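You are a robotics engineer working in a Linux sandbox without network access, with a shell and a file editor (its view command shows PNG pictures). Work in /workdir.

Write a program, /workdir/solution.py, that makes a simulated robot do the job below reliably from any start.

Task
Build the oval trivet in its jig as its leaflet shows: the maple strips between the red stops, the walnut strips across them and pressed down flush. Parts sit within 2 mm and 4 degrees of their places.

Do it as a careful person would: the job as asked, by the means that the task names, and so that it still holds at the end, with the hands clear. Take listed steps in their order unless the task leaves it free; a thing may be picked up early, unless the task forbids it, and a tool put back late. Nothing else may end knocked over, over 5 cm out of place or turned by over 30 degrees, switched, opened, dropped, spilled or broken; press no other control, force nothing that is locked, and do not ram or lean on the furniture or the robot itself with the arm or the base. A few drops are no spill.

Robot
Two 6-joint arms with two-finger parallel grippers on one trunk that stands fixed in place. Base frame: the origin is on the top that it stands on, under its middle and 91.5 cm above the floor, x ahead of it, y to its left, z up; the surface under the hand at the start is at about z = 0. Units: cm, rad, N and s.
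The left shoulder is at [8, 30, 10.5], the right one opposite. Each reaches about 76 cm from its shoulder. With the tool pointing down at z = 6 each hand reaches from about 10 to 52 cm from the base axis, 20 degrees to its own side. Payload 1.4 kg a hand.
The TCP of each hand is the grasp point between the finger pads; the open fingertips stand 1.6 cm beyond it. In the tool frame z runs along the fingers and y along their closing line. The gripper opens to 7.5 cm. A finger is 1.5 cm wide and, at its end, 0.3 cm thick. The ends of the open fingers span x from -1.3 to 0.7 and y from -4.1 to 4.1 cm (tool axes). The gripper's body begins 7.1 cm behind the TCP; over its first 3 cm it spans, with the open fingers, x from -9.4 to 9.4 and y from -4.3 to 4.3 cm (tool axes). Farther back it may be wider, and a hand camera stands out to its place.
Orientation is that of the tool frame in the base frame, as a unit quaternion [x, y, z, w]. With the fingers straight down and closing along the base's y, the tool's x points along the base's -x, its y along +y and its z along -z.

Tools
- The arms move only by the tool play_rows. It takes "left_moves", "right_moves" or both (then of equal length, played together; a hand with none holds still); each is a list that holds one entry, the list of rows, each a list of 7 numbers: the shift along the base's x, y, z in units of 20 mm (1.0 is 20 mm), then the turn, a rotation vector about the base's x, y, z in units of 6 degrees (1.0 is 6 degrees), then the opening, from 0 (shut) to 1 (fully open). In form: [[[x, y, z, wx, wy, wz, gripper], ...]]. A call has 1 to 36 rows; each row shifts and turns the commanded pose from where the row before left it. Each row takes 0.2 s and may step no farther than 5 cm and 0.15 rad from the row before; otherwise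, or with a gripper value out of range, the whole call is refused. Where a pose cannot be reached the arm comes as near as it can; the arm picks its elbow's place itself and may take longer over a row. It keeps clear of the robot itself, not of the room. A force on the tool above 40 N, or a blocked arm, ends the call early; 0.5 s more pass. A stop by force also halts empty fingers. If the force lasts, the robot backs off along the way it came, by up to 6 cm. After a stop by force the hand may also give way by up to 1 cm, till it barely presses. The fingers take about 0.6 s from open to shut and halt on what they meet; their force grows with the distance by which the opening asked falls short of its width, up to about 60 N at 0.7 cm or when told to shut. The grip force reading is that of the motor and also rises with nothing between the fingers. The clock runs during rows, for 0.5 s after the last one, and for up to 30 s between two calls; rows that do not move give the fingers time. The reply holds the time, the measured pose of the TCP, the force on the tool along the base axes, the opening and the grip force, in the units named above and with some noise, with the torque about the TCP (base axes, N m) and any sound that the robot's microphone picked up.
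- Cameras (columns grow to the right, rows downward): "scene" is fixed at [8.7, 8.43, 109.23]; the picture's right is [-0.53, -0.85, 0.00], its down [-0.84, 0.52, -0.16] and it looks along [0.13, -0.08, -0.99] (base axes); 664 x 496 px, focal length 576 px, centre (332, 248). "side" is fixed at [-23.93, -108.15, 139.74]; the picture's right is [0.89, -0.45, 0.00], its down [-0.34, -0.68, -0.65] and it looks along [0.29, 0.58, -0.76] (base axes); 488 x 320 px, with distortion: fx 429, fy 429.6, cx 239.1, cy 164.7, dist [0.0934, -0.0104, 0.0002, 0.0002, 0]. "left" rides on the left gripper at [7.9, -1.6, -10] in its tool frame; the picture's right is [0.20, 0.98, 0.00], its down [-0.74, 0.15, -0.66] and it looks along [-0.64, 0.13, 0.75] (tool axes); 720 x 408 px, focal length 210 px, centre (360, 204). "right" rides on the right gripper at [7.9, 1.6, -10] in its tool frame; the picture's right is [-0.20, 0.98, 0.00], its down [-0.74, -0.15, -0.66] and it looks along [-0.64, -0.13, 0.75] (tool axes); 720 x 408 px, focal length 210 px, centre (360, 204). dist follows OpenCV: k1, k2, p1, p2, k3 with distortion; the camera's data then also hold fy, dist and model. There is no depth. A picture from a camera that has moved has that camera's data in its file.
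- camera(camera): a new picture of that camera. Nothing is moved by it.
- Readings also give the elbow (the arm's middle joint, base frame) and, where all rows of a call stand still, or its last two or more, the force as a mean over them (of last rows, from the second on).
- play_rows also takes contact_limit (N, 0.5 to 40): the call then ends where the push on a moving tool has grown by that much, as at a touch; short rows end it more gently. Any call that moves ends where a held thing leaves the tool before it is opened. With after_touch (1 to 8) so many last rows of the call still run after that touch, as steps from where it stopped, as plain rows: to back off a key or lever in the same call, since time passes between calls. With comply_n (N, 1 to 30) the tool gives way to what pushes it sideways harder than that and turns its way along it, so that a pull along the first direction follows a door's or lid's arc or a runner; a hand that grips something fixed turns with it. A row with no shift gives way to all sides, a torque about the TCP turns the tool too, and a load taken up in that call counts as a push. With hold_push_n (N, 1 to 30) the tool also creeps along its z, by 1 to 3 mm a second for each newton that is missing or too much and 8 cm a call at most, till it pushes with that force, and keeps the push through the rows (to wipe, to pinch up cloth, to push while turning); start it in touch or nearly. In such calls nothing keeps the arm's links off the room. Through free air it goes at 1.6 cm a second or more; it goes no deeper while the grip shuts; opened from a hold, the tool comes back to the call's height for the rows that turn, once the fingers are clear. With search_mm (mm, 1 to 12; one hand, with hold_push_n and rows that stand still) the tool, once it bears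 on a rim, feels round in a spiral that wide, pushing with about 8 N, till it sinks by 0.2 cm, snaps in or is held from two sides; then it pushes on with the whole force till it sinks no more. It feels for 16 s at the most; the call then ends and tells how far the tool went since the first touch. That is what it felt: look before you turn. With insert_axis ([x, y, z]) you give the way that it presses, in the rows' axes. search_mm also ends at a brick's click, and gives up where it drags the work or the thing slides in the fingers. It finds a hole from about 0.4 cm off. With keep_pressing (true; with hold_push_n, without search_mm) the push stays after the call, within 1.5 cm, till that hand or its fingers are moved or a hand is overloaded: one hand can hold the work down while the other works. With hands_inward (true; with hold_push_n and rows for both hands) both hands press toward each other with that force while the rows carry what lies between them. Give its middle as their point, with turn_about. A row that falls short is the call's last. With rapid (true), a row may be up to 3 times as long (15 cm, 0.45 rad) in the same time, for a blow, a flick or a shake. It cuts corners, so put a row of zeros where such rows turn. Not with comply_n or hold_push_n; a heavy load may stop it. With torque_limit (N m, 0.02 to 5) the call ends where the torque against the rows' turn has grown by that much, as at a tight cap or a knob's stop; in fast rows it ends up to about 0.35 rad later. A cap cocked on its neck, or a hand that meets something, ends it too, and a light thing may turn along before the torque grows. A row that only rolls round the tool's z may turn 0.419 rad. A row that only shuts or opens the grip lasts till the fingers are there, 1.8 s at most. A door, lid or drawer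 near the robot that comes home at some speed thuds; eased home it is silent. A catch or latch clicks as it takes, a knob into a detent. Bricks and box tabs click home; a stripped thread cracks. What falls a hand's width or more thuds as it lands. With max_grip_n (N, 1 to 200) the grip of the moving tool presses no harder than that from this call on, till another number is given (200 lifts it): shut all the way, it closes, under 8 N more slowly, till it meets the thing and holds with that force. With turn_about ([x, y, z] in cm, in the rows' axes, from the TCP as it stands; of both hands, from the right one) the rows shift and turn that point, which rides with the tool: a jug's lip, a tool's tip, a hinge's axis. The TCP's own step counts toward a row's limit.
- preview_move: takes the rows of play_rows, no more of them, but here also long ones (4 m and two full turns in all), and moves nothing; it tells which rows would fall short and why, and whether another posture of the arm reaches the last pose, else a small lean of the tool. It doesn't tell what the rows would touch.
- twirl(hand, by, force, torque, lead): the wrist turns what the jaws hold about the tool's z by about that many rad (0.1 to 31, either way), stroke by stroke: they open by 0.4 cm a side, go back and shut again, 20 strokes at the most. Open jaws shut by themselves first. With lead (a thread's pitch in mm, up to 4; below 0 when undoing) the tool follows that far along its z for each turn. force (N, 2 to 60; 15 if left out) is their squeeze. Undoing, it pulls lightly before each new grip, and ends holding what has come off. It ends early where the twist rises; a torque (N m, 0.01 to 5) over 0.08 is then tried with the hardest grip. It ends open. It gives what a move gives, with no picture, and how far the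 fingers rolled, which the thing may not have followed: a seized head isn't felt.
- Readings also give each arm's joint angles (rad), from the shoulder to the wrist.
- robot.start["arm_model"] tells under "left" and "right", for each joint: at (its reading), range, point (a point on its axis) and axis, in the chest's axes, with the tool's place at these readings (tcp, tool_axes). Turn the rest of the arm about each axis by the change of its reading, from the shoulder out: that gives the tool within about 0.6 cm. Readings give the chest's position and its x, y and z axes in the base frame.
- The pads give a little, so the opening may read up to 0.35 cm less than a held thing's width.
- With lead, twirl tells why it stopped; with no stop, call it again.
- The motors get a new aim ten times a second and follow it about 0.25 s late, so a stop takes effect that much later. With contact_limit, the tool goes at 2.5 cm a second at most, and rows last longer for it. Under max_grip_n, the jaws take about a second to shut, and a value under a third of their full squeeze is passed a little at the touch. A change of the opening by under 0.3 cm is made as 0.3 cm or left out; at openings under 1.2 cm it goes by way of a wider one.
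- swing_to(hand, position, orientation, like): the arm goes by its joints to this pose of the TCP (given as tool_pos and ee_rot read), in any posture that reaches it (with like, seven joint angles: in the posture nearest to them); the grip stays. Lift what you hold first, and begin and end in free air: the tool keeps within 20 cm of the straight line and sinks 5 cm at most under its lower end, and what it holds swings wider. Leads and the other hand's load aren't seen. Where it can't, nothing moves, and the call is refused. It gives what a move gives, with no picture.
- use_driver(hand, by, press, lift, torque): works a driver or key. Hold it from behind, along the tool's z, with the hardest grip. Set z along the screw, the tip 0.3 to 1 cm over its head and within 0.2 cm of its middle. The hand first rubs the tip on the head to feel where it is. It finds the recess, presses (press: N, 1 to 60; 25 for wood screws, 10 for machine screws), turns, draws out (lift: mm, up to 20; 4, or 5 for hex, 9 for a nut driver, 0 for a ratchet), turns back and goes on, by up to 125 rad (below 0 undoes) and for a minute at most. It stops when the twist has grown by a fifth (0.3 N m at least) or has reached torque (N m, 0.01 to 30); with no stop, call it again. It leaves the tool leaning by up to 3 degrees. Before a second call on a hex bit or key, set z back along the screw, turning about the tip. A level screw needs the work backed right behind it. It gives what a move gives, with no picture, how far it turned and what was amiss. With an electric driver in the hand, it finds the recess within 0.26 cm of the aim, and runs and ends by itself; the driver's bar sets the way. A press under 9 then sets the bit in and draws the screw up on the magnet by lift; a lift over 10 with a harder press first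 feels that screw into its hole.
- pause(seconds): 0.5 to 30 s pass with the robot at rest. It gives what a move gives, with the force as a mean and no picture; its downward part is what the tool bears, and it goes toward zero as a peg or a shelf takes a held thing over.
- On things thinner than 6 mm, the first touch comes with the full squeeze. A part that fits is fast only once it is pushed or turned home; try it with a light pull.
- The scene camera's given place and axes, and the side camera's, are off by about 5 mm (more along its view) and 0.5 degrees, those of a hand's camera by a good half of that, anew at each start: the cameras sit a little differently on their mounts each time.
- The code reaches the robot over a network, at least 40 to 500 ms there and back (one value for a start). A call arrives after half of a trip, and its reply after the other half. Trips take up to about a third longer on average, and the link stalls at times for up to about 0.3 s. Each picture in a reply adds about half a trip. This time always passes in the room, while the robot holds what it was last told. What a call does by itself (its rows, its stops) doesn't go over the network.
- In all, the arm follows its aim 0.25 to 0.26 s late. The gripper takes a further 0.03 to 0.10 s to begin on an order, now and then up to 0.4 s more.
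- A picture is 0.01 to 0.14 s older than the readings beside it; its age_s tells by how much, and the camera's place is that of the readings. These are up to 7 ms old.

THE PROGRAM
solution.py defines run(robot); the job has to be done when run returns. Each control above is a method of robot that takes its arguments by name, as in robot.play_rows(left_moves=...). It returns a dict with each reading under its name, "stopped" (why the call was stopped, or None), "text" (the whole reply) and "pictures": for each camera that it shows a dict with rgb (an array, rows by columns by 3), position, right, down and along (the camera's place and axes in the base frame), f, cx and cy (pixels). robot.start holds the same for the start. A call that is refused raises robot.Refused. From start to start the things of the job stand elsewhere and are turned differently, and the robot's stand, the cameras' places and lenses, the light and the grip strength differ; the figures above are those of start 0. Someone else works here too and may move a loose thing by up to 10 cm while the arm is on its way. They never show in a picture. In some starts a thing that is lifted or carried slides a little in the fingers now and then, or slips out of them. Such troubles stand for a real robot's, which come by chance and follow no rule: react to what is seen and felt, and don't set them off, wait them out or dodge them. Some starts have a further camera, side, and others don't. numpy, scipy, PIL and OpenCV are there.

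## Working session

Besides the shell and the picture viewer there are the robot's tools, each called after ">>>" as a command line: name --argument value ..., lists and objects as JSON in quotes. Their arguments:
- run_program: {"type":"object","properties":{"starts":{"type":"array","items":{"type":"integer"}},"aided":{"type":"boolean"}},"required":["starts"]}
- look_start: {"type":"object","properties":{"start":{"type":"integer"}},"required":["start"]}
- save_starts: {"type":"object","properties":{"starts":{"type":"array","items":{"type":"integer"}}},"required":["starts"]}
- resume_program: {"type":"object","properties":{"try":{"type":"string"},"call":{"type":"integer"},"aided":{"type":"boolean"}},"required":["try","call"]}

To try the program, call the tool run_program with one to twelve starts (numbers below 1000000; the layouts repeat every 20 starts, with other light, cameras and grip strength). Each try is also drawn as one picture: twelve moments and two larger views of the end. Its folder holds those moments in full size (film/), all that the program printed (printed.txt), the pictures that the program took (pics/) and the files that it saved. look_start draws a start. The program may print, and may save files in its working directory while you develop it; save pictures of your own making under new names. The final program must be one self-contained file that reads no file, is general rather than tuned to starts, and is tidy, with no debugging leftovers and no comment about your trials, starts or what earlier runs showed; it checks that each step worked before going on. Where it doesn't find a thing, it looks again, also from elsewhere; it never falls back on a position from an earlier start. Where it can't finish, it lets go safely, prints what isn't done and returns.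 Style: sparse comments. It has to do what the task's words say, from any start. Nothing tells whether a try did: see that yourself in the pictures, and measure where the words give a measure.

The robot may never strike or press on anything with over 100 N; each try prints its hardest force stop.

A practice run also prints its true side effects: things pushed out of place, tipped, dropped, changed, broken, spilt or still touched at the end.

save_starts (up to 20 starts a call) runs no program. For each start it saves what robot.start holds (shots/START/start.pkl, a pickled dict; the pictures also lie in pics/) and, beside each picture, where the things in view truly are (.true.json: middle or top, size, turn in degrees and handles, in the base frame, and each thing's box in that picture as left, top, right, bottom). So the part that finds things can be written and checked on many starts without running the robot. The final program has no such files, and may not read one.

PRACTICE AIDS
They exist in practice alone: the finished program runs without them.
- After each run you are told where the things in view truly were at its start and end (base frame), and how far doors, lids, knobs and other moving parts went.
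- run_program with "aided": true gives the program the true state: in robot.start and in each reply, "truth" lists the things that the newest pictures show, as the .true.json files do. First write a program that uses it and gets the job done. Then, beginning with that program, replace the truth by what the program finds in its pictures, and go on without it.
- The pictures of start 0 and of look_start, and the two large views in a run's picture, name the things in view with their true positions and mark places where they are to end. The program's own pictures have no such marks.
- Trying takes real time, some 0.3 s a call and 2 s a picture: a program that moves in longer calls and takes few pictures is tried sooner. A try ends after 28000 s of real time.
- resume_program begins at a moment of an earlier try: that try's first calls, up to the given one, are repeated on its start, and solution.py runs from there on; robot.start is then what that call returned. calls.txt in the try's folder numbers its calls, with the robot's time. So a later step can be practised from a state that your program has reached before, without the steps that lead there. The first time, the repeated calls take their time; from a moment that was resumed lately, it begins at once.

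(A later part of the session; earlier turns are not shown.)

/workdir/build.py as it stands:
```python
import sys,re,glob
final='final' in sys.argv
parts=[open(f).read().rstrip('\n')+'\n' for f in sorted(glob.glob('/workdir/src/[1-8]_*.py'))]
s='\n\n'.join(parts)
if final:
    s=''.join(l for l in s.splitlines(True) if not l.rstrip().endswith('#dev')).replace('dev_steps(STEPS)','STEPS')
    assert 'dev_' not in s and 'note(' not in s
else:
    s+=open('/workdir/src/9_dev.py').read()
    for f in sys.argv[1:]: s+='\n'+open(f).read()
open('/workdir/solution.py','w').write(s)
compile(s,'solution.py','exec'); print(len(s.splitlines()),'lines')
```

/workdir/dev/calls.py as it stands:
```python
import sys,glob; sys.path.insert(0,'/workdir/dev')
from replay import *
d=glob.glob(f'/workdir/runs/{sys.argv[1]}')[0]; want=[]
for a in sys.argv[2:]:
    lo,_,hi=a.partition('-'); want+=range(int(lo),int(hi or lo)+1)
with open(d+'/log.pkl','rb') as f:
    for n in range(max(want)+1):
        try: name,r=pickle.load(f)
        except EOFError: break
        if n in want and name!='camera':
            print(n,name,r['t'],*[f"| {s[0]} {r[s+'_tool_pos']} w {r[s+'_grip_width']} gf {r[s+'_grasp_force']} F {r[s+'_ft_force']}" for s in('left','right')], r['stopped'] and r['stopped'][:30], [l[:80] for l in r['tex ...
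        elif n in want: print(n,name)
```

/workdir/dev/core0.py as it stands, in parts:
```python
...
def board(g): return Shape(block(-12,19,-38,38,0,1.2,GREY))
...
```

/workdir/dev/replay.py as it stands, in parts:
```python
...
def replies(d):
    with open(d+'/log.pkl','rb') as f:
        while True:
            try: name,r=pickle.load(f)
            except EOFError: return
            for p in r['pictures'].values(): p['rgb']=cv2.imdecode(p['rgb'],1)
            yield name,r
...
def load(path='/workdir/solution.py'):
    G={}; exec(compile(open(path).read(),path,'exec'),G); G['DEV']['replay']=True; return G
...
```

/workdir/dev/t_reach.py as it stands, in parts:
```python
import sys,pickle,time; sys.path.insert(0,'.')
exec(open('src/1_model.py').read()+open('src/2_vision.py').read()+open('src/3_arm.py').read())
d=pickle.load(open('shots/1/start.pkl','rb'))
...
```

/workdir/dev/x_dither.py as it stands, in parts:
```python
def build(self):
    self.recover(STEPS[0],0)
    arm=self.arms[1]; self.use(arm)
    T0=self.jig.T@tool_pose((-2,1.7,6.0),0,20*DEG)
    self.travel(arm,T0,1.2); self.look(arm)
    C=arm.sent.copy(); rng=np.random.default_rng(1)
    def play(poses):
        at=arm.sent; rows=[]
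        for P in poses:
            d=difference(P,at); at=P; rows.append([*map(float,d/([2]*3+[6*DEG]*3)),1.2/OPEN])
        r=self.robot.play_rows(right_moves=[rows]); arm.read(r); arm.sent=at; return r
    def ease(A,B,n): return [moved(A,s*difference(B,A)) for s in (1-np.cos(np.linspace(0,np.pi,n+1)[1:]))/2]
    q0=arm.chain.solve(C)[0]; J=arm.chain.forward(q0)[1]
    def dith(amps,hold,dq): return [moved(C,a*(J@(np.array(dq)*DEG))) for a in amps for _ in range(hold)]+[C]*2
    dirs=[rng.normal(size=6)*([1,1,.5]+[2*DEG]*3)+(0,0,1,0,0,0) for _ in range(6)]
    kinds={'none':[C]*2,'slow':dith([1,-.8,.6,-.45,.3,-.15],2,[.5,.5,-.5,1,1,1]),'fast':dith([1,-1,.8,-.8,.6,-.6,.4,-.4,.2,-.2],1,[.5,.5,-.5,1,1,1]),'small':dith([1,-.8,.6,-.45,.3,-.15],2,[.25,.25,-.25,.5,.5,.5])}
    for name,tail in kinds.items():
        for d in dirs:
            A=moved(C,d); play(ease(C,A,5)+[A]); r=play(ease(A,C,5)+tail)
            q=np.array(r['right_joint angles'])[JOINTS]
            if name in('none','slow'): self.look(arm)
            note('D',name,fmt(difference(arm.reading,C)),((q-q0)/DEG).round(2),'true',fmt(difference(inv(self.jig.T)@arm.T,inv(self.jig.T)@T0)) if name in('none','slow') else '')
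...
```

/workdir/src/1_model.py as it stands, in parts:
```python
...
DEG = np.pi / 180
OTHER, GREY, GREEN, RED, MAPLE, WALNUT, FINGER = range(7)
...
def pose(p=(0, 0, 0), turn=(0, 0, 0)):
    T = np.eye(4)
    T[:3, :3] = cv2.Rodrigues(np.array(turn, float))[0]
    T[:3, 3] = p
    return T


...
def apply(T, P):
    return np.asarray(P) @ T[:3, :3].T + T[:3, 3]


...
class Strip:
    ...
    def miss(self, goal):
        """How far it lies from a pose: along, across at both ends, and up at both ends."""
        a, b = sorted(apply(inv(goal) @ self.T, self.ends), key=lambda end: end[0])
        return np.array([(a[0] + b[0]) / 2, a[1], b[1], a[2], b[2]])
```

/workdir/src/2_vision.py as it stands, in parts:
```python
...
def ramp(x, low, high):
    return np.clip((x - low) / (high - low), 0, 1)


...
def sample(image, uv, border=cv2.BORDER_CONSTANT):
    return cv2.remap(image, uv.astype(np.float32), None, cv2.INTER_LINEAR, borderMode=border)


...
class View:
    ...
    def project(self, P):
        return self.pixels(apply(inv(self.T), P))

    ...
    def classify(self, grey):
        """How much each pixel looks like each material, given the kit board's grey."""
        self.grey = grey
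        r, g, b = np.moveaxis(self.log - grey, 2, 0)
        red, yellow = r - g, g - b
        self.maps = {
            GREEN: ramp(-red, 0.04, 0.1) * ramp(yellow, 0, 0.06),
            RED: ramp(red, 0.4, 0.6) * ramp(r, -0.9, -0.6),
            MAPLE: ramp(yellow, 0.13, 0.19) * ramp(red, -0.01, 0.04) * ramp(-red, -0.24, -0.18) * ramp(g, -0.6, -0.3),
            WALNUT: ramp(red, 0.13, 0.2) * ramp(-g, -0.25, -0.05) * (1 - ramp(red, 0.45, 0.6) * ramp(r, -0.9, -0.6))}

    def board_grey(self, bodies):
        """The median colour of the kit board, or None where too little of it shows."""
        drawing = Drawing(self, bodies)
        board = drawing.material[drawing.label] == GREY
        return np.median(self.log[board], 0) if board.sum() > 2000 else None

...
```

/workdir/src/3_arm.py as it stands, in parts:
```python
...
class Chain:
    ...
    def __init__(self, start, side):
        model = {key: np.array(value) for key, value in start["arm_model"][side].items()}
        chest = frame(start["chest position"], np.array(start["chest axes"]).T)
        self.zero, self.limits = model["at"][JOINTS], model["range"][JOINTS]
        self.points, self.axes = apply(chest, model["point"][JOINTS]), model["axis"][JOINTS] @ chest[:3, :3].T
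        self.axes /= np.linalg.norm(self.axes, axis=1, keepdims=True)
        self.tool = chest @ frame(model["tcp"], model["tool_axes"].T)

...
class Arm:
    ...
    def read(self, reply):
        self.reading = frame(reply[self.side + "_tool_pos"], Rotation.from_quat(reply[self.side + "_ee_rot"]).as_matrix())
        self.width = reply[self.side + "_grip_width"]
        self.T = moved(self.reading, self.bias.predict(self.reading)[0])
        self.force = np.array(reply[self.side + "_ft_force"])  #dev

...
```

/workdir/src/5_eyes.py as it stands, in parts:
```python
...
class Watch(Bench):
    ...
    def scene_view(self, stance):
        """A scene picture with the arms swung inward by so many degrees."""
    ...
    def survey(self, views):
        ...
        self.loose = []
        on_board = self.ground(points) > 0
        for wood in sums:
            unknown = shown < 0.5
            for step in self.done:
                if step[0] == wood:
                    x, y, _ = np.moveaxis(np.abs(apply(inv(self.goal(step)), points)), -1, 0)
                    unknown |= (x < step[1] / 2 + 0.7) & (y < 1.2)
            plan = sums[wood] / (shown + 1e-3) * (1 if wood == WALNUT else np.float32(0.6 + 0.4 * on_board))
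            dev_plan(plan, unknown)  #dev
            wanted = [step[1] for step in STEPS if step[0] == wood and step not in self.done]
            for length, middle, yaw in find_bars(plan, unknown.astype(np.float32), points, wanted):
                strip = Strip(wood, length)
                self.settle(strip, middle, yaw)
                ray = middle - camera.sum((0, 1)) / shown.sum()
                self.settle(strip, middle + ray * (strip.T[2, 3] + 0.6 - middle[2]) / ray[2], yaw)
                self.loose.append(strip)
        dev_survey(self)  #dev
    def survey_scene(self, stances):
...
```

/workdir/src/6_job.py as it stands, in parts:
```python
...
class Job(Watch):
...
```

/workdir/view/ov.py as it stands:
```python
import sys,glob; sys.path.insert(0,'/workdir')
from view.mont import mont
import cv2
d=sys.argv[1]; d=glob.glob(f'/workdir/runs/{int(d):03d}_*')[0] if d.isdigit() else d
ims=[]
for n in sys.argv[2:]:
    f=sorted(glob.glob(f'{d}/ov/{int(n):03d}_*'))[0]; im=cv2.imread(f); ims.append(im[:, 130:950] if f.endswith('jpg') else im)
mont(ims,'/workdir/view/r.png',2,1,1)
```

```bash
cd /workdir && cat > dev/t_scene.py <<'E'
"""Scene survey on saved starts (one picture each): jig error, strip colours, found strips."""
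import sys,glob,json,pickle,numpy as np,cv2,os
sys.path.insert(0,'/workdir/dev'); from replay import load
G=load(); globals().update({k:v for k,v in G.items() if not k.startswith('__')})
G['note']=lambda *a:None; G['DEV']['draw']=False
plans=[]; G['dev_plan']=lambda p,u: plans.append(np.dstack([u*120,p*255,p*255]).astype('u1')[::-1,::-1])
class R:
    class Refused(Exception): pass
    def __init__(s,st): s.start=st
    def camera(s,camera): return s.start
LEN={'short maple':14.2,'medium maple':21.2,'long maple':23.8,'short walnut':10.6,'medium walnut':17.2,'long walnut':20.0}
want=[a for a in sys.argv[1:] if a.isdigit()]
tot=[0,0,0]
for d in sorted(glob.glob('/workdir/shots/*'),key=lambda x:int(x.split('/')[-1])):
    n=d.split('/')[-1]
    if want and n not in want: continue
    st=pickle.load(open(d+'/start.pkl','rb'))
    th={}
    for f in glob.glob(d+'/pics/*.true.json'):
        tr=json.load(open(f)); 
        for t in (tr['things'] if isinstance(tr,dict) else tr): th[t['name'],tuple(t['centre'])]=t
    th=list(th.values()); jig=np.array([t for t in th if 'jig' in t['name']][0]['centre'])*(1,1,0)
    job=Job(R(st))
    try: job.survey_scene([None])
    except Setback as e: print(n,e); continue
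    view=job.scene_view(None); view.classify(view.board_grey([job.jig,job.board]))
    out=[]; col={MAPLE:[],WALNUT:[]}
    for t in th:
        if 'strip' not in t['name']: continue
        w=t['name'].split(); L=LEN[w[0]+' '+w[2]]; wood=MAPLE if w[2]=='maple' else WALNUT
        T=job.board.T@pose(np.array(t['centre'])-jig,(0,0,t['yaw']*DEG))
        P=apply(T,np.linspace(-L/2+.5,L/2-.5,40)[:,None]*(1,0,0)+(0,0,.6)); uv=view.project(P)[None]
        free=sample(view.free,uv)[0]>0.5
        if free.sum()>10:
            r,g,b=np.median((sample(view.log,uv)[0]-view.grey)[free],0); col[wood].append((r-g,g-b,g))
        if free.all() and sample(view.free,view.project(apply(T,[(-L/2-2,0,0),(L/2+2,0,0)]))[None]).min()>.5:
            m=[np.abs(s.miss(T)[:3]).max() for s in job.loose if s.length==L]; e=min(m,default=99); tot[0]+=1; tot[1]+=e>1.2
            if e>0.8: out.append(f"{L}:{e:.1f}")
    print(n,'jig',(job.jig.T[:2,3]-jig[:2]).round(1),f"{job.jig.match:.2f}",'M',np.median(col[MAPLE],0).round(2) if col[MAPLE] else '-','W',np.median(col[WALNUT],0).round(2) if col[WALNUT] else '-','grey',np.exp(view.grey).round(),len(job.loose),out,flush=True)
print(tot)
if want: cv2.imwrite('/workdir/view/r.png',np.hstack([np.vstack(plans[i:i+2]) for i in range(0,len(plans),2)]))
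E
python3 dev/t_scene.py
```

```text
0 jig [-0. -0.] 0.59 M [0.11 0.25 0.64] W [ 0.27  0.19 -0.29] grey [68. 64. 65.] 8 []
1 jig [ 0.2 -0. ] 0.72 M [0.1  0.24 0.6 ] W [ 0.26  0.17 -0.29] grey [77. 73. 68.] 8 []
2 jig [ 1. -1.] 0.72 M [0.1  0.22 0.63] W [ 0.27  0.16 -0.34] grey [74. 71. 68.] 8 []
3 jig [ 0.5 -0.3] 0.57 M [0.07 0.2  0.63] W [ 0.2   0.11 -0.15] grey [89. 80. 71.] 8 []
4 jig [ 0.2 -1.7] 0.54 M [0.09 0.23 0.63] W [ 0.2   0.11 -0.17] grey [65. 64. 63.] 8 []
5 jig [-0.3  0.5] 0.74 M [0.08 0.24 0.54] W [ 0.2   0.12 -0.13] grey [78. 77. 77.] 6 ['10.6:11.2', '17.2:13.0', '20.0:99.0']
6 jig [ 0.5 -0.3] 0.74 M [0.09 0.24 0.63] W [ 0.2   0.12 -0.09] grey [75. 72. 70.] 7 []
7 jig [ 0.3 -0.7] 0.53 M [0.1  0.23 0.66] W [ 0.25  0.14 -0.27] grey [63. 61. 58.] 8 []
8 jig [-0.3 -0.5] 0.49 M [0.11 0.22 0.64] W [ 0.26  0.15 -0.3 ] grey [69. 72. 73.] 9 []
9 jig [-1.3  0.5] 0.74 M [0.11 0.24 0.62] W [ 0.29  0.19 -0.35] grey [70. 69. 67.] 9 []
10 jig [ 0.2 -0.2] 0.51 M [0.11 0.22 0.62] W [ 0.24  0.15 -0.37] grey [79. 82. 82.] 8 []
11 jig [0.8 0.8] 0.52 M [0.1  0.24 0.66] W [ 0.25  0.13 -0.26] grey [68. 66. 64.] 8 []
12 jig [-0. -0.] 0.74 M [0.09 0.22 0.67] W [ 0.24  0.15 -0.27] grey [94. 89. 82.] 7 ['10.6:99.0', '10.6:99.0']
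13 jig [-0.3  1. ] 0.86 M [0.1  0.25 0.66] W [ 0.28  0.19 -0.27] grey [67. 70. 74.] 9 ['10.6:11.5']
14 jig [-0.5  0. ] 0.77 M [0.1  0.23 0.65] W [ 0.28  0.2  -0.32] grey [68. 67. 61.] 8 []
15 jig [-0.3 -1. ] 0.57 M [0.08 0.23 0.67] W [ 0.2   0.12 -0.18] grey [74. 68. 63.] 7 []
16 jig [ 0.5 -0. ] 0.77 M [0.1  0.23 0.61] W [ 0.28  0.2  -0.27] grey [71. 71. 66.] 8 []
17 jig [ 1.  -0.5] 0.70 M [0.11 0.23 0.64] W [ 0.28  0.19 -0.33] grey [70. 66. 62.] 9 ['10.6:8.5']
18 jig [-0.8  0.2] 0.63 M [0.1  0.23 0.62] W [ 0.28  0.2  -0.28] grey [65. 62. 59.] 9 []
19 jig [ 0.2 -0.5] 0.81 M [0.1  0.23 0.64] W [ 0.25  0.16 -0.26] grey [73. 70. 68.] 8 []
20 jig [-1.   0.3] 0.78 M [0.11 0.22 0.62] W [ 0.28  0.19 -0.31] grey [77. 80. 81.] 9 []
21 jig [-0.3 -0.2] 0.74 M [0.11 0.23 0.64] W [ 0.29  0.2  -0.46] grey [74. 72. 68.] 8 ['10.6:99.0']
22 jig [-0.3  1.5] 0.61 M [0.11 0.23 0.6 ] W [ 0.3   0.18 -0.31] grey [70. 68. 63.] 9 []
23 jig [-0.5 -0.3] 0.64 M [0.1  0.23 0.68] W [ 0.24  0.14 -0.26] grey [60. 58. 57.] 8 []
24 jig [-0.3 -0.7] 0.45 M [0.1  0.2  0.61] W [ 0.27  0.16 -0.37] grey [61. 64. 63.] 8 []
25 jig [0.3 0.7] 0.57 M [0.13 0.27 0.54] W [ 0.32  0.23 -0.34] grey [66. 63. 58.] 9 []
26 jig [ 1.5 -0.7] 0.55 M [0.08 0.25 0.67] W [ 0.22  0.13 -0.15] grey [77. 67. 61.] 6 ['10.6:99.0', '10.6:99.0']
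27 jig [-0.  -0.5] 0.61 M [0.09 0.23 0.64] W [ 0.24  0.14 -0.19] grey [63. 62. 60.] 8 []
28 jig [ 1. -0.] 0.69 M [0.12 0.24 0.65] W [ 0.31  0.21 -0.43] grey [71. 67. 61.] 9 ['10.6:99.0']
29 jig [-0.3 -0.5] 0.76 M [0.1  0.22 0.63] W [ 0.21  0.13 -0.19] grey [63. 67. 67.] 7 []
30 jig [-1.2 -0. ] 0.46 M [0.11 0.23 0.69] W [ 0.22  0.12 -0.23] grey [62. 61. 60.] 8 []
31 jig [-0.3  0.2] 0.50 M [0.12 0.24 0.64] W [ 0.3   0.2  -0.36] grey [64. 62. 60.] 8 []
32 jig [ 0.2 -0. ] 0.65 M [0.11 0.26 0.59] W [ 0.29  0.2  -0.28] grey [64. 64. 63.] 10 ['10.6:13.8']
33 jig [-0.5  0.3] 0.52 M [0.11 0.26 0.58] W [ 0.31  0.22 -0.29] grey [68. 68. 65.] 9 ['10.6:99.0']
34 jig [ 0.2 -0.3] 0.67 M [0.11 0.24 0.62] W [ 0.29  0.19 -0.31] grey [65. 65. 66.] 8 []
35 jig [-0.  -0.3] 0.66 M [0.12 0.25 0.64] W [ 0.3   0.2  -0.36] grey [62. 62. 61.] 9 []
36 jig [0.2 1.2] 0.86 M [0.11 0.23 0.67] W [ 0.28  0.19 -0.28] grey [60. 57. 58.] 9 []
37 jig [-0.5 -1.3] 0.75 M [0.1  0.23 0.65] W [ 0.28  0.17 -0.34] grey [82. 79. 76.] 10 []
38 jig [ 1. -1.] 0.76 M [0.11 0.25 0.68] W [ 0.3   0.2  -0.37] grey [65. 63. 62.] 8 []
39 jig [1.2 0. ] 0.69 M [0.1  0.23 0.64] W [ 0.26  0.17 -0.3 ] grey [79. 76. 73.] 9 ['10.6:7.5']
140 jig [-0.5 -0.5] 0.56 M [0.09 0.24 0.67] W [ 0.22  0.13 -0.21] grey [72. 70. 67.] 7 []
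241 jig [-0.  -0.2] 0.76 M [0.11 0.22 0.62] W [ 0.27  0.15 -0.32] grey [88. 92. 92.] 9 ['10.6:99.0']
342 jig [-0.  0.] 0.50 M [0.09 0.2  0.57] W [ 0.26  0.17 -0.35] grey [83. 82. 81.] 6 []
443 jig [-0. -0.] 0.74 M [0.09 0.23 0.68] W [ 0.26  0.15 -0.27] grey [84. 80. 73.] 9 ['10.6:8.5']
544 jig [0.5 0. ] 0.34 M [0.08 0.22 0.55] W [ 0.22  0.13 -0.15] grey [78. 74. 71.] 9 ['20.0:99.0']
645 jig [-0.   0.2] 0.89 M [0.08 0.23 0.76] W [ 0.26  0.19 -0.29] grey [62. 58. 54.] 9 ['10.6:11.2']
746 jig [-1.  1.] 0.57 M [0.09 0.22 0.63] W [ 0.23  0.15 -0.1 ] grey [70. 66. 62.] 7 []
847 jig [-1.   0.2] 0.87 M [0.1  0.23 0.67] W [ 0.3   0.22 -0.43] grey [74. 70. 68.] 9 []
948 jig [-1.8  1. ] 0.86 M [0.11 0.23 0.65] W [ 0.28  0.17 -0.32] grey [67. 71. 72.] 8 ['10.6:99.0']
1049 jig [-0.   0.5] 0.77 M [0.1  0.22 0.68] W [ 0.27  0.17 -0.39] grey [71. 70. 64.] 10 []
2050 jig [-1.  0.] 0.56 M [0.09 0.22 0.66] W [ 0.25  0.13 -0.21] grey [69. 70. 68.] 8 []
3051 jig [1.  1.2] 0.49 M [0.11 0.24 0.65] W [ 0.25  0.16 -0.25] grey [68. 67. 61.] 8 []
4052 jig [-0.3  0. ] 0.85 M [0.11 0.24 0.65] W [ 0.28  0.18 -0.34] grey [83. 84. 81.] 8 ['10.6:14.5']
5053 jig [-0.2 -0.5] 0.45 M [0.12 0.26 0.62] W [ 0.32  0.24 -0.27] grey [66. 63. 63.] 9 ['10.6:99.0']
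6054 jig [-0.   0.7] 0.66 M [0.1  0.24 0.65] W [ 0.3   0.21 -0.31] grey [72. 71. 66.] 9 ['10.6:7.0']
7055 jig [-0.7  1. ] 0.69 M [0.09 0.22 0.68] W [ 0.28  0.18 -0.43] grey [81. 75. 71.] 8 ['10.6:99.0']
8056 jig [-0.8 -0.5] 0.83 M [0.1  0.22 0.68] W [ 0.31  0.23 -0.43] grey [69. 63. 57.] 9 ['14.2:0.9']
9057 jig [-0.5 -0. ] 0.73 M [0.1  0.23 0.67] W [ 0.28  0.18 -0.31] grey [71. 65. 58.] 9 []
10058 jig [-0.5  0.2] 0.61 M [0.08 0.22 0.57] W [ 0.21  0.12 -0.16] grey [73. 67. 63.] 8 []
11059 jig [-0.5 -0.3] 0.86 M [0.1  0.22 0.65] W [ 0.26  0.16 -0.29] grey [85. 84. 78.] 9 ['10.6:8.5']
[371, np.int64(24), 0]
```

```bash
cd /workdir && python3 - <<'E'
import re
p='src/5_eyes.py'; s=open(p).read()
s=s.replace("""            plan = sums[wood] / (shown + 1e-3) * (1 if wood == WALNUT else np.float32(0.6 + 0.4 * on_board))
""","""            gain = 2 if wood == WALNUT else np.float32(0.6 + 0.4 * on_board)
            plan = np.minimum(gain * sums[wood] / (shown + 1e-3), 1)
""")
open(p,'w').write(s)
p='src/2_vision.py'; s=open(p).read()
s=s.replace("WALNUT: ramp(red, 0.13, 0.2)","WALNUT: ramp(red, 0.11, 0.2)")
open(p,'w').write(s)
E
python3 build.py && for s in 1 3 5 11; do python3 dev/replay.py runs/013_start$s 4 | grep survey; done; python3 dev/t_scene.py | grep -v '\[\]$' | sed 's/M .*grey//' 
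```

```text
1484 lines
  4 survey kit [27.74 -5.01] 0 21.2:[ 3.5 34.8  2.1]@0 21.2:[ 4.8 21.8  2.1]@0 23.8:[ 3.8 17.3  2.1]@0 14.2:[ 8.5 30.5  2.1]@0 14.2:[-3.5 26.   2.1]@0 20.0:[  5.  -21.5   2.1]@0 20.0:[  3.7 -39.8   0.9]@-1 17.2:[  1.5 -17.    2.1]@0 17.2:[  6.5 -30.2   2.1]@0 10.6:[ -4.  -25.7   2.1]@0 10.6:[ 10.5 -25.7   2.1]@0
  4 survey kit [28.   -5.26] 0 21.2:[ 3.5 34.8  2.1]@0 21.2:[ 4.5 21.5  2.1]@0 14.2:[ 8.5 30.3  2.1]@0 23.8:[ 3.8 17.3  2.1]@0 14.2:[-3.7 26.   2.1]@0 20.0:[  5.2 -21.5   2.1]@0 17.2:[  1.7 -17.    2.1]@0 20.0:[  3.7 -34.5   2.1]@0 17.2:[  4.7 -28.7   2.1]@0 10.6:[ 10.7 -25.7   2.1]@0 10.6:[ -3.8 -25.7   2.1]@0
  4 survey kit [32.25  5.51] 0 23.8:[ 3.5 17.   2.1]@0 21.2:[ 0.5 35.8  2.1]@8 21.2:[ 4.5 21.2  2.1]@0 14.2:[ 8.5 30.   2.1]@0 14.2:[-3.7 25.7  2.1]@0 20.0:[  3.7 -34.8   2.1]@0 20.0:[  3.5 -21.    2.1]@-3 17.2:[  6.7 -30.3   2.1]@0 17.2:[  1.5 -17.3   2.1]@0 10.6:[ 10.7 -26.    2.1]@0 10.6:[ -3.8 -26.    2.1]@0
  4 survey kit [28.26 -4.24] 0 21.2:[ 3.5 34.5  2.1]@0 21.2:[ 4.5 21.5  2.1]@0 23.8:[ 3.5 17.2  2.1]@0 14.2:[ 8.5 30.2  2.1]@0 14.2:[-3.8 26.   2.1]@0 20.0:[  4.7 -21.5   2.1]@0 20.0:[  3.7 -39.1   1.9]@-27 17.2:[  1.2 -17.    2.1]@0 17.2:[  6.2 -30.3   2.1]@0 10.6:[ -4.3 -25.8   2.1]@0 10.6:[ 10.2 -25.8   2.1]@0
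5 jig [-0.3  0.5] 0.74  [78. 77. 77.] 8 ['10.6:8.7', '10.6:11.0']
6 jig [ 0.5 -0.3] 0.74  [75. 72. 70.] 8 ['10.6:58.3', '10.6:58.3']
12 jig [-0. -0.] 0.74  [94. 89. 82.] 9 ['10.6:58.3', '10.6:58.3']
13 jig [-0.3  1. ] 0.86  [67. 70. 74.] 9 ['10.6:11.5']
17 jig [ 1.  -0.5] 0.70  [70. 66. 62.] 9 ['10.6:8.2']
21 jig [-0.3 -0.2] 0.74  [74. 72. 68.] 8 ['10.6:99.0']
26 jig [ 1.5 -0.7] 0.55  [77. 67. 61.] 9 ['10.6:56.6', '10.6:56.6']
28 jig [ 1. -0.] 0.69  [71. 67. 61.] 9 ['10.6:99.0']
32 jig [ 0.2 -0. ] 0.65  [64. 64. 63.] 10 ['10.6:13.9']
33 jig [-0.5  0.3] 0.52  [68. 68. 65.] 9 ['10.6:99.0']
39 jig [1.2 0. ] 0.69  [79. 76. 73.] 9 ['10.6:7.5']
241 jig [-0.  -0.2] 0.76  [88. 92. 92.] 9 ['10.6:99.0']
443 jig [-0. -0.] 0.74  [84. 80. 73.] 9 ['10.6:8.5']
544 jig [0.5 0. ] 0.34  [78. 74. 71.] 11 ['10.6:9.7']
645 jig [-0.   0.2] 0.89  [62. 58. 54.] 9 ['10.6:8.5']
746 jig [-1.  1.] 0.57  [70. 66. 62.] 8 ['10.6:14.3']
948 jig [-1.8  1. ] 0.86  [67. 71. 72.] 8 ['10.6:99.0']
4052 jig [-0.3  0. ] 0.85  [83. 84. 81.] 8 ['10.6:14.5']
5053 jig [-0.2 -0.5] 0.45  [66. 63. 63.] 9 ['10.6:99.0']
6054 jig [-0.   0.7] 0.66  [72. 71. 66.] 9 ['10.6:7.0']
7055 jig [-0.7  1. ] 0.69  [81. 75. 71.] 9 ['10.6:7.1']
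8056 jig [-0.8 -0.5] 0.83  [69. 63. 57.] 10 ['14.2:0.9']
11059 jig [-0.5 -0.3] 0.86  [85. 84. 78.] 9 ['10.6:8.3']
[371, np.int64(26), 0]
```

```bash
cd /workdir && sed -n 345,392p runs/013_start5/log.txt | cut -c1-260
```

```text
276     look r [0.04 -0.04 -0.07 | -0.1 0.0 -0.1] sd 0.24 0.78 H10:0.88/36 board:0.75/434 jig:0.80/1563 fingers:0.55/116 hold [0.04 -0.00 -0.00 | 0.0 -0.1 0.0]
276   slid? 0.85 0.83 -0.06 [-0.05 -0.04 -0.12 | 0.1 1.8 -0.4]
276   hover miss [-0.15 -0.08 -0.13 -0.07 -0.14] TRUE [-0.1 -0.1 -0.1] yaw 0.0 tilt 1
278     look r [0.04 -0.00 0.05 | 0.1 -0.0 -0.1] sd 0.22 0.78 H10:0.85/35 board:0.78/454 jig:0.78/1606 fingers:0.55/116 hold [-0.02 -0.00 -0.01 | -0.0 0.0 -0.0]
278   slid? 0.91 0.83 -0.05 [0.08 -0.04 -0.11 | 0.1 0.6 -0.4]
278   hover miss [0.08 0.09 0.05 0.16 0.16] TRUE [0.1 0.1 0.2] yaw 0.0 tilt 0
280     look r [-0.02 0.03 0.13 | 0.1 -0.1 0.1] sd 0.26 0.79 H10:0.76/36 board:0.78/471 jig:0.80/1573 fingers:0.54/116 hold [-0.00 0.00 0.00 | 0.0 -0.0 0.0]
280   slid? 0.78 0.83 0.12 [0.07 -0.04 -0.15 | 0.1 1.1 -0.4]
280   down [-0.01 -0.06 -0.08  1.19  1.29] lag [0.00 0.11 -0.62 | -0.1 0.5 0.2] [-0.1  1.2 11. ] TRUE [-0.  -0.1  1.2] yaw 0.0 tilt 1
282     look r [-0.04 -0.00 -0.06 | -0.1 0.0 0.1] sd 0.22 0.79 H10:0.85/37 board:0.78/457 jig:0.79/1574 fingers:0.59/116 hold [-0.00 0.00 0.00 | 0.0 -0.0 0.0]
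282   slid? 0.85 0.86 -0.01 [-0.08 -0.04 -0.09 | 0.1 1.8 -0.3]
282   down [-0.02 -0.04  0.03  1.19  1.31] lag [0.02 0.09 -0.42 | 0.2 0.7 -0.2] [-0.8  0.5  7. ] TRUE [ 0.  -0.   1.3] yaw 0.0 tilt 1
284     look r [-0.02 0.00 -0.01 | -0.0 -0.0 -0.0] sd 0.21 0.79 H10:0.84/37 board:0.78/463 jig:0.80/1569 fingers:0.58/116 hold [-0.00 0.00 0.00 | 0.0 -0.0 0.0]
284   slid? 0.82 0.87 0.01 [-0.10 -0.04 -0.07 | 0.2 1.8 -0.3]
284   down [-0.02  0.01  0.01  1.2   1.29] lag [0.05 0.10 -0.36 | 0.2 0.5 -0.3] [-2.  -4.2  5.1] TRUE [0.  0.  1.3] yaw 0.0 tilt 0
286     look r [-0.00 -0.00 0.01 | 0.0 -0.0 0.0] sd 0.21 0.8 H10:0.84/37 board:0.78/472 jig:0.80/1550 fingers:0.55/116 hold [-0.01 0.00 -0.00 | 0.0 -0.0 0.0]
286   slid? 0.81 0.82 -0.01 [-0.09 -0.04 -0.10 | 0.1 2.1 -0.4]
286   down [-0.05  0.02  0.01  1.19  1.28] lag [0.12 0.06 -0.33 | 0.1 0.5 -0.2] [-1.2 -3.3  4.6] TRUE [-0.   0.1  1.2] yaw 0.0 tilt 0
288     look r [0.02 -0.00 0.01 | 0.0 0.0 -0.0] sd 0.22 0.8 H10:0.74/36 board:0.78/481 jig:0.80/1557 fingers:0.55/116 hold [-0.02 0.00 -0.00 | -0.0 -0.0 -0.0]
288   slid? 0.71 0.72 0.01 [-0.11 -0.04 -0.12 | 0.1 2.5 -0.3]
288   down [-0.08  0.04  0.02  1.19  1.23] lag [0.23 0.03 -0.34 | 0.3 0.2 -0.1] [-1.7 -3.9  4.2] TRUE [-0.1  0.1  1.2] yaw 0.0 tilt 0
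291     look r [-0.03 -0.00 -0.14 | -0.2 0.1 0.0] sd 0.22 0.78 H10:0.89/36 board:0.77/488 jig:0.79/1542 fingers:0.55/116 hold [0.03 -0.00 -0.00 | -0.0 -0.0 -0.0]
291   slid? 0.87 0.87 -0.01 [-0.12 -0.04 -0.07 | 0.1 2.0 -0.4]
291   hover miss [-0.12 -0.09 -0.16 -0.47 -0.42] TRUE [-0.1 -0.1 -0.5] yaw 0.0 tilt 0
293     look r [-0.03 0.01 0.02 | -0.0 -0.0 0.0] sd 0.22 0.78 H10:0.80/37 board:0.77/468 jig:0.78/1590 fingers:0.52/116 hold [-0.00 -0.00 -0.00 | -0.0 -0.0 -0.0]
293   slid? 0.8 0.79 -0.06 [-0.05 -0.04 -0.10 | 0.1 1.7 -0.3]
293   hover miss [-0.07 -0.03 -0.03  0.01  0.01] TRUE [-0.  0. -0.] yaw 0.0 tilt 0
295     look r [0.01 0.02 0.10 | 0.1 -0.1 0.0] sd 0.25 0.8 H10:0.83/36 board:0.78/465 jig:0.80/1560 fingers:0.55/116 hold [-0.01 0.00 -0.00 | 0.0 -0.0 0.0]
295   slid? 0.81 0.79 -0.07 [-0.09 -0.04 -0.08 | 0.1 1.9 -0.3]
295   down [-0.02  0.   -0.01  1.2   1.25] lag [0.04 0.02 -0.65 | -0.5 0.1 0.1] [-0.1  1.8  7.9] TRUE [-0.   0.   1.2] yaw 0.0 tilt 1
297     look r [0.01 -0.01 -0.02 | -0.0 0.0 -0.0] sd 0.22 0.79 H10:0.83/37 board:0.75/422 jig:0.80/1580 fingers:0.55/116 hold [-0.00 -0.00 0.00 | -0.0 0.0 -0.0]
297   slid? 0.83 0.81 -0.12 [-0.02 -0.04 -0.04 | 0.1 0.8 -0.3]
297   down [-0.03  0.01  0.03  1.23  1.15] lag [0.06 -0.02 -0.41 | -0.6 -0.3 -0.0] [-1.5 -2.   3.2] TRUE [0.  0.  1.2] yaw 0.0 tilt 1
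299     look r [0.02 -0.01 0.00 | 0.0 0.0 -0.0] sd 0.21 0.8 H10:0.85/36 board:0.77/453 jig:0.80/1576 fingers:0.55/116 hold [-0.01 -0.00 0.00 | -0.0 0.0 0.0]
299   slid? 0.85 0.84 -0.02 [0.03 -0.06 -0.14 | 0.2 1.5 -0.5]
299   down [-0.05  0.    0.03  1.22  1.13] lag [0.13 -0.01 -0.42 | -0.6 -0.4 -0.2] [-2.6 -3.1  2.7] TRUE [-0.   0.   1.2] yaw 0.0 tilt 1
301     look r [-0.01 0.02 0.02 | 0.0 -0.0 0.0] sd 0.21 0.79 H10:0.84/36 board:0.77/465 jig:0.80/1564 fingers:0.54/116 hold [-0.00 -0.00 0.00 | -0.0 0.0 0.0]
301   slid? 0.84 0.79 -0.06 [-0.06 -0.05 -0.10 | 0.3 1.8 -0.4]
301   down [-0.08  0.01  0.04  1.21  1.14] lag [0.16 0.01 -0.41 | -0.4 -0.3 -0.3] [-1.6 -2.7  3.3] TRUE [-0.1  0.   1.2] yaw 0.0 tilt 1
303     look r [-0.03 -0.01 -0.00 | -0.0 0.0 0.0] sd 0.21 0.79 H10:0.66/36 board:0.77/471 jig:0.80/1549 fingers:0.55/116 hold [-0.00 -0.00 0.00 | -0.0 0.0 -0.0]
303   slid? 0.66 0.74 0.12 [-0.02 -0.05 -0.15 | 0.2 2.0 -0.4]
303   down [-0.09  0.03  0.02  1.22  1.1 ] lag [0.23 -0.04 -0.44 | -0.4 -0.6 -0.3] [-2.2 -3.4  3. ] TRUE [-0.1 -0.   1.1] yaw 0.0 tilt 1
304 SETBACK the strip won't go in
305 put down at [ 32.4 -10.5   2.1] 0
307     look r [-0.04 0.02 -0.07 | -0.1 -0.1 0.0] sd 0.27 0.83 H10:0.88/36 board:0.80/505 jig:0.84/1758 fingers:0.57/116 hold [0.03 -0.00 -0.00 | -0.0 -0.1 -0.0]
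307   slid? 0.86 0.92 0.11 [0.06 -0.04 -0.17 | 0.1 1.4 -0.3]
309     look r [0.08 -0.09 0.01 | 0.0 -0.0 -0.3] sd 0.23 0.8 H10:0.88/37 board:0.80/480 jig:0.80/1730 fingers:0.56/116 hold [-0.00 0.00 -0.00 | 0.0 -0.0 0.0]
309   slid? 0.88 0.91 -0.03 [0.06 -0.03 -0.08 | 0.1 0.5 -0.1]
```

```bash
cd /workdir && sed -n 318,344p runs/013_start5/log.txt | cut -c1-200 | grep -v -E "look|slid"; sed -n 393,440p runs/013_start5/log.txt | cut -c1-200 | grep -v -E "look|slid"; python3 view/ov.py runs/013_start5 280 303; ls runs/013_start5/film; grep -E "^ *(279|293|303)\b" runs/013_start5/calls.txt | cut -c1-150; python3 - <<'E'
import sys; sys.path.insert(0,'/workdir/dev')
from replay import *
from scipy.spatial.transform import Rotation as R
for n,(name,r) in enumerate(replies('/workdir/runs/013_start5')):
    if n in (277,279,294,302): print(n,r['t'],r['right_tool_pos'],R.from_quat(r['right_ee_rot']).as_matrix().round(2).tolist(),r['right_joint angles'],r['right_elbow'],r['right_ft_torque'],r['left_tool_pos'])
    if n>303: break
E
```

```text
254   take error 2.2 [0.18 0.12 0.01 | 0.3 0.6 0.5] 0.8
256   take error 0 [0.02 0.02 0.10 | 0.4 0.1 0.1] 0.62
257   width 1.12 lag [0.01 -0.02 0.00 | 0.1 0.1 -0.1]
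261   hover miss [ 0.07 -0.29 -0.33 -0.42 -0.43] TRUE [ 0.1 -0.3 -0.4] yaw 0.0 tilt 1
263   hover miss [ 0.07 -0.01 -0.05 -0.04 -0.  ] TRUE [0.1 0.  0. ] yaw 0.0 tilt 0
265   down [-0.02  0.03  0.01  1.19  1.29] lag [0.05 0.04 -0.63 | -0.7 0.4 0.1] [0.8 1.5 8.4] TRUE [-0.  -0.   1.3] yaw 0.0 tilt 1
267   down [-0.07  0.04  0.04  1.19  1.24] lag [-0.04 -0.02 -0.38 | -0.5 0.2 0.2] [-1.9 -3.   0.7] TRUE [-0.1  0.   1.2] yaw 0.0 tilt 1
269   down [-0.12  0.01  0.04  1.19  1.15] lag [0.15 -0.04 -0.35 | -0.5 -0.2 0.1] [-1.2 -3.7  1.9] TRUE [-0.1  0.   1.2] yaw 0.0 tilt 1
271   down [-0.13  0.01  0.01  1.18  1.14] lag [0.31 -0.07 -0.41 | -0.5 -0.2 0.1] [-2. -3.  1.] TRUE [-0.1  0.   1.2] yaw 0.0 tilt 1
273   down [-0.13  0.01  0.02  1.19  1.09] lag [0.44 -0.08 -0.43 | -0.6 -0.5 -0.0] [-0.2  0.9  4. ] TRUE [-0.1  0.   1.1] yaw 0.0 tilt 1
319 survey kit [32.4   5.49] 0 10.6:[ 10.5 -26.    2.1]@0 10.6:[ -0.  -16.    2.1]@0
322   sits? [0.02 0.06 0.02 0.11 0.01] 0.9 TRUE [-0. -0.  0.] yaw -90.0 tilt 0
322   sits? [0.01 0.13 0.02 0.19 0.  ] 0.87 TRUE [ 0. -0.  0.] yaw -90.0 tilt 0
322   sits? [ 0.02  0.05 -0.03  0.14 -0.02] 0.87 TRUE [0.1 0.1 0. ] yaw -90.0 tilt 0
322   sits? [-0.07  0.01 -0.01 -0.03  0.02] 0.81 TRUE [-0. -0.  0.] yaw -90.0 tilt 0
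322   sits? [-0.02  0.02  0.02  0.19  0.1 ] 0.9 TRUE [-0.   0.1  0. ] yaw -90.0 tilt 0
322   sits? [ 0.03  0.02 -0.03 -0.04  0.02] 0.87 TRUE [ 0. -0.  0.] yaw 180.0 tilt 0
322   sits? [ 0.02  0.03 -0.01 -0.08 -0.01] 0.79 TRUE [ 0. -0.  0.] yaw 0.0 tilt 0
322   sits? [-0.    0.01 -0.02 -0.03  0.03] 0.87 TRUE [ 0. -0.  0.] yaw 0.0 tilt 0
322   sits? [ 0.   -0.   -0.03  0.03  0.04] 0.67 TRUE [-0. -0.  0.] yaw 0.0 tilt 0
322 STEP (5, 10.6, 2.5)
324   rolls 0:0.91/127/0.90=0.00 1:0.46/136/0.79=-0.94 2:0.59/129/0.86=-0.57 3:0.22/133/0.82=-1.16
324   sits? [ -0.05 -24.54 -24.54  -1.4   -1.4 ] 0.91 TRUE [ 0.  -3.4 -0. ] yaw 0.0 tilt 0
324   sits? [ -0.05 -24.54 -24.54  -1.4   -1.4 ] 0.91 TRUE [ 0.  -3.4 -0. ] yaw 0.0 tilt 0
324 take left [-2.31 0.00 0.03 | 0.0 -20.0 0.0] [0.95 1.  ]
327   take error 2.2 [0.09 0.25 0.62 | 1.0 0.4 0.1] 0.63
329   take error 0 [0.07 0.04 0.01 | 0.1 0.3 0.1] 0.55
330   width 1.11 lag [0.06 -0.04 -0.04 | -0.0 0.0 0.1]
334   hover miss [ 0.05 -0.   -0.03  0.11  0.1 ] TRUE [0.  0.  0.2] yaw 0.0 tilt 1
336   down [0.03 0.04 0.01 0.41 0.42] lag [-0.02 0.03 0.05 | 0.2 0.0 0.3] [ 1.  -0.2  0.4] TRUE [0.  0.1 0.5] yaw 0.0 tilt 1
339 STEP (5, 10.6, 2.5)
342   rolls 0:0.83/105/0.93=0.00 0:0.19/130/0.77=-1.03 0:0.53/137/0.79=-0.75 1:0.35/140/0.71=-0.96 2:0.46/125/0.77=-0.63 3:0.42/141/0.82=-0.75
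342   sits? [-0.01  0.01  0.02 -0.04  0.02] 0.83 TRUE [ 0. -0.  0.] yaw 0.0 tilt 0
342   sits? [-0.01  0.01  0.02 -0.04  0.02] 0.83 TRUE [ 0. -0.  0.] yaw 0.0 tilt 0
345   pressed lag [-0.11 0.22 -1.10 | 0.1 0.9 0.3] [-2.6 -1.9 10.1]
346 STEP (5, 10.6, 2.5)
348   rolls 0:0.81/102/0.92=0.00 0:0.16/131/0.77=-1.06 0:0.28/138/0.76=-0.94 1:0.50/131/0.74=-0.70 2:0.17/138/0.73=-1.00 3:0.39/140/0.78=-0.78
348   sits? [-0.    0.03  0.03 -0.01 -0.  ] 0.82 TRUE [0.  0.1 0. ] yaw 0.0 tilt 0
348 STEP (5, 10.6, -2.5)
350   rolls 0:0.91/129/0.90=0.00 1:0.50/139/0.79=-0.96 2:0.58/133/0.86=-0.65 3:0.16/138/0.80=-1.29
350   sits? [ 10.46 -17.59 -17.59  -1.4   -1.4 ] 0.91 TRUE [0.  3.4 0. ] yaw 0.0 tilt 0
350   sits? [ 10.46 -17.59 -17.59  -1.4   -1.4 ] 0.91 TRUE [0.  3.4 0. ] yaw 0.0 tilt 0
350 take right [-2.31 0.00 0.03 | 0.0 -20.0 0.0] [1. 1.]
00_0s.png
01_25s.png
02_60s.png
03_109s.png
04_163s.png
05_241s.png
06_279s.png
07_369s.png
08_517s.png
09_679s.png
10_724s.png
11_807s.png
279 581.0 s play_rows
293 618.8 s camera
303 653.4 s camera
277 577.9 [27.91, 14.16, 7.75] [[-0.92, 0.05, 0.38], [0.07, 1.0, 0.02], [-0.38, 0.04, -0.93]] [1.147, 0.831, 0.0, 0.829, 1.297, 1.915, 1.178] [14.89, -10.4, 28.29] [0.04, 0.0, -0.01] [30.11, 29.57, 13.75]
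279 581.0 [27.8, 14.0, 6.45] [[-0.92, 0.05, 0.39], [0.06, 1.0, 0.02], [-0.39, 0.04, -0.92]] [1.15, 0.808, 0.0, 0.923, 1.225, 1.923, 1.178] [14.6, -10.68, 28.71] [-0.02, -0.03, 0.0] [30.11, 29.57, 13.75]
294 621.6 [27.85, 14.02, 6.48] [[-0.92, 0.06, 0.38], [0.07, 1.0, 0.02], [-0.38, 0.05, -0.93]] [1.145, 0.805, 0.0, 0.929, 1.22, 1.911, 1.176] [14.69, -10.9, 28.79] [-0.04, -0.05, 0.0] [30.11, 29.57, 13.75]
302 653.3 [27.81, 14.07, 6.49] [[-0.93, 0.06, 0.37], [0.07, 1.0, 0.02], [-0.37, 0.04, -0.93]] [1.143, 0.819, 0.0, 0.901, 1.241, 1.904, 1.176] [14.81, -10.6, 28.5] [0.0, -0.04, -0.03] [30.11, 29.57, 13.75]
```

View /workdir/runs/013_start5/film.png

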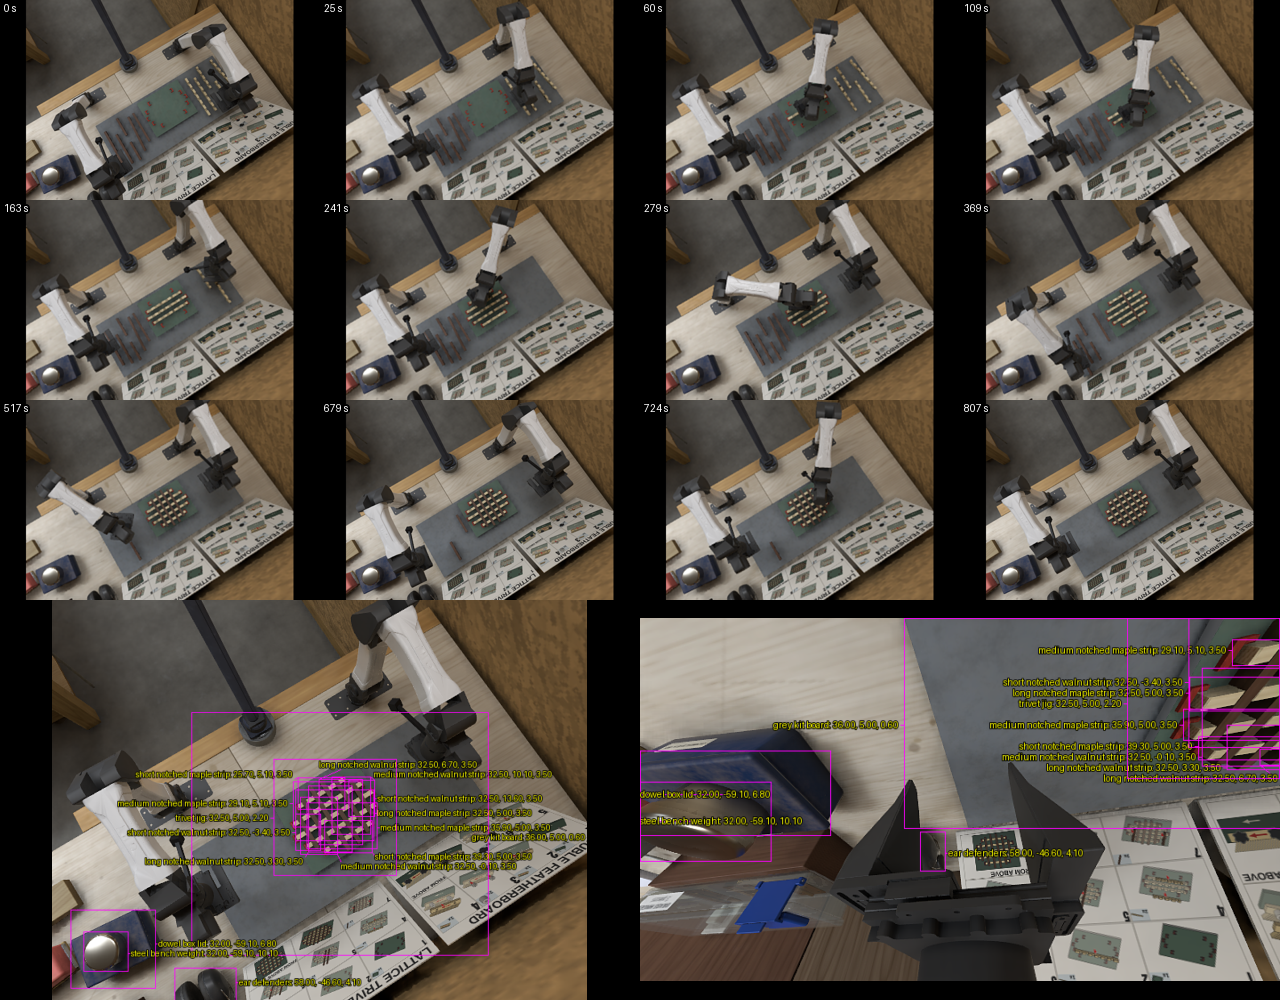

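```bash
cd /workdir && python3 dev/calls.py 013_start5 258-268 277-281 289-296 | grep -v camera | cut -c1-230; python3 - <<'E'
import sys; sys.path.insert(0,'/workdir/dev')
from replay import *
import numpy as np
ims=[]
for n,(name,r) in enumerate(replies('/workdir/runs/013_start5')):
    if n in (278,280): ims.append(r['pictures']['right']['rgb'][...,::-1])
    if n==279: print(r['text']); print(list(r['pictures']))
    if n>280: break
cv2.imwrite('/workdir/view/r.png',cv2.resize(np.vstack(ims),None,fx=1.5,fy=1.5))
st=next(replies('/workdir/runs/013_start5'))[1]
print(np.round(st['arm_model']['right']['range'],2).tolist())
E
```

```text
258 play_rows 532.5 | l [30.11, 29.57, 13.75] w 7.5 gf 0.1 F [-0.3, 0.4, 0.3] | r [27.89, 14.11, 8.73] w 1.12 gf 56.2 F [-1.1, -2.9, -0.3] None []
260 play_rows 535.0 | l [30.11, 29.57, 13.75] w 7.5 gf 0.1 F [0.3, 0.7, 0.3] | r [27.75, 13.89, 7.25] w 1.12 gf 56.8 F [0.6, 2.2, 0.6] None []
262 play_rows 537.3 | l [30.11, 29.57, 13.75] w 7.5 gf 0.1 F [-0.3, 0.7, 0.2] | r [27.73, 14.13, 7.62] w 1.12 gf 56.0 F [0.6, 0.9, -0.8] None []
264 play_rows 540.1 | l [30.11, 29.57, 13.75] w 7.5 gf 0.1 F [0.2, -0.5, 0.4] | r [27.61, 14.15, 6.52] w 1.12 gf 56.1 F [0.8, 1.5, 8.4] None []
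266 play_rows 548.0 | l [30.11, 29.57, 13.75] w 7.5 gf 0.1 F [-0.6, 0.4, -0.6] | r [27.71, 14.09, 6.55] w 1.12 gf 55.7 F [-1.9, -3.0, 0.7] None []
268 play_rows 556.0 | l [30.11, 29.57, 13.75] w 7.5 gf 0.1 F [-0.3, -0.6, -0.3] | r [27.74, 14.04, 6.53] w 1.12 gf 55.9 F [-1.2, -3.7, 1.9] None []
277 play_rows 577.9 | l [30.11, 29.57, 13.75] w 7.5 gf 0.1 F [0.1, 0.3, -0.1] | r [27.91, 14.16, 7.75] w 1.12 gf 56.0 F [-0.3, 0.1, -0.1] None []
279 play_rows 581.0 | l [30.11, 29.57, 13.75] w 7.5 gf 0.1 F [-0.5, 0.2, 1.4] | r [27.8, 14.0, 6.45] w 1.12 gf 55.8 F [-0.1, 1.2, 11.0] None []
281 play_rows 588.8 | l [30.11, 29.57, 13.75] w 7.5 gf 0.0 F [-0.1, 0.0, 0.2] | r [27.82, 14.02, 6.51] w 1.12 gf 55.6 F [-0.8, 0.5, 7.0] None []
289 play_rows 614.9 | l [30.11, 29.57, 13.75] w 7.5 gf 0.1 F [0.2, 0.0, 0.3] | r [27.62, 14.2, 7.83] w 1.12 gf 56.0 F [-0.7, -1.7, -1.1] None []
290 play_rows 616.4 | l [30.11, 29.57, 13.75] w 7.5 gf 0.1 F [0.0, -0.7, 0.4] | r [27.8, 13.96, 7.18] w 1.12 gf 56.1 F [0.6, 2.7, 0.7] None []
292 play_rows 618.7 | l [30.11, 29.57, 13.75] w 7.5 gf 0.1 F [0.7, 0.5, 0.3] | r [27.86, 14.01, 7.62] w 1.12 gf 56.1 F [-0.3, -0.3, -0.6] None []
294 play_rows 621.6 | l [30.11, 29.57, 13.75] w 7.5 gf 0.1 F [0.5, 0.5, 0.0] | r [27.85, 14.02, 6.48] w 1.12 gf 55.6 F [-0.1, 1.8, 7.9] None []
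296 play_rows 629.5 | l [30.11, 29.57, 13.75] w 7.5 gf 0.0 F [-0.3, 0.3, 0.5] | r [27.87, 14.03, 6.51] w 1.12 gf 56.3 F [-1.5, -2.0, 3.2] None []
t: 581.0
left_tool_pos: [30.11, 29.57, 13.75]
left_ee_rot: [0.014, 0.999, 0.006, 0.046]
left_ft_force: [-0.5, 0.2, 1.4]
left_mean force: [-0.44, 0.09, 0.08]
left_ft_torque: [-0.01, -0.02, 0.01]
left_grip_width: 7.5
left_grasp_force: 0.1
left_joint angles: [0.026, -0.035, 0.0, 1.798, 1.285, 1.583, -0.002]
left_elbow: [7.09, 29.99, 36.9]
right_tool_pos: [27.8, 14.0, 6.45]
right_ee_rot: [0.03, 0.98, 0.014, 0.197]
right_ft_force: [-0.1, 1.2, 11.0]
right_mean force: [-0.78, 1.21, 11.93]
right_ft_torque: [-0.02, -0.03, 0.0]
right_grip_width: 1.12
right_grasp_force: 55.8
right_joint angles: [1.15, 0.808, 0.0, 0.923, 1.225, 1.923, 1.178]
right_elbow: [14.6, -10.68, 28.71]
right joints allow a turn about the tool's z of: [0.873, -0.873]
chest position: [0.01, 0.01, 10.51]
chest axes: [[1.0, 0.0, 0.0001], [0.0, 1.0, 0.0001], [-0.0001, -0.0001, 1.0]]
[]
[[-2.58, 3.02], [-1.54, 2.06], [0.0, 0.0], [0.03, 3.05], [-1.54, 1.54], [0.03, 3.11], [-2.06, 2.06]]
```

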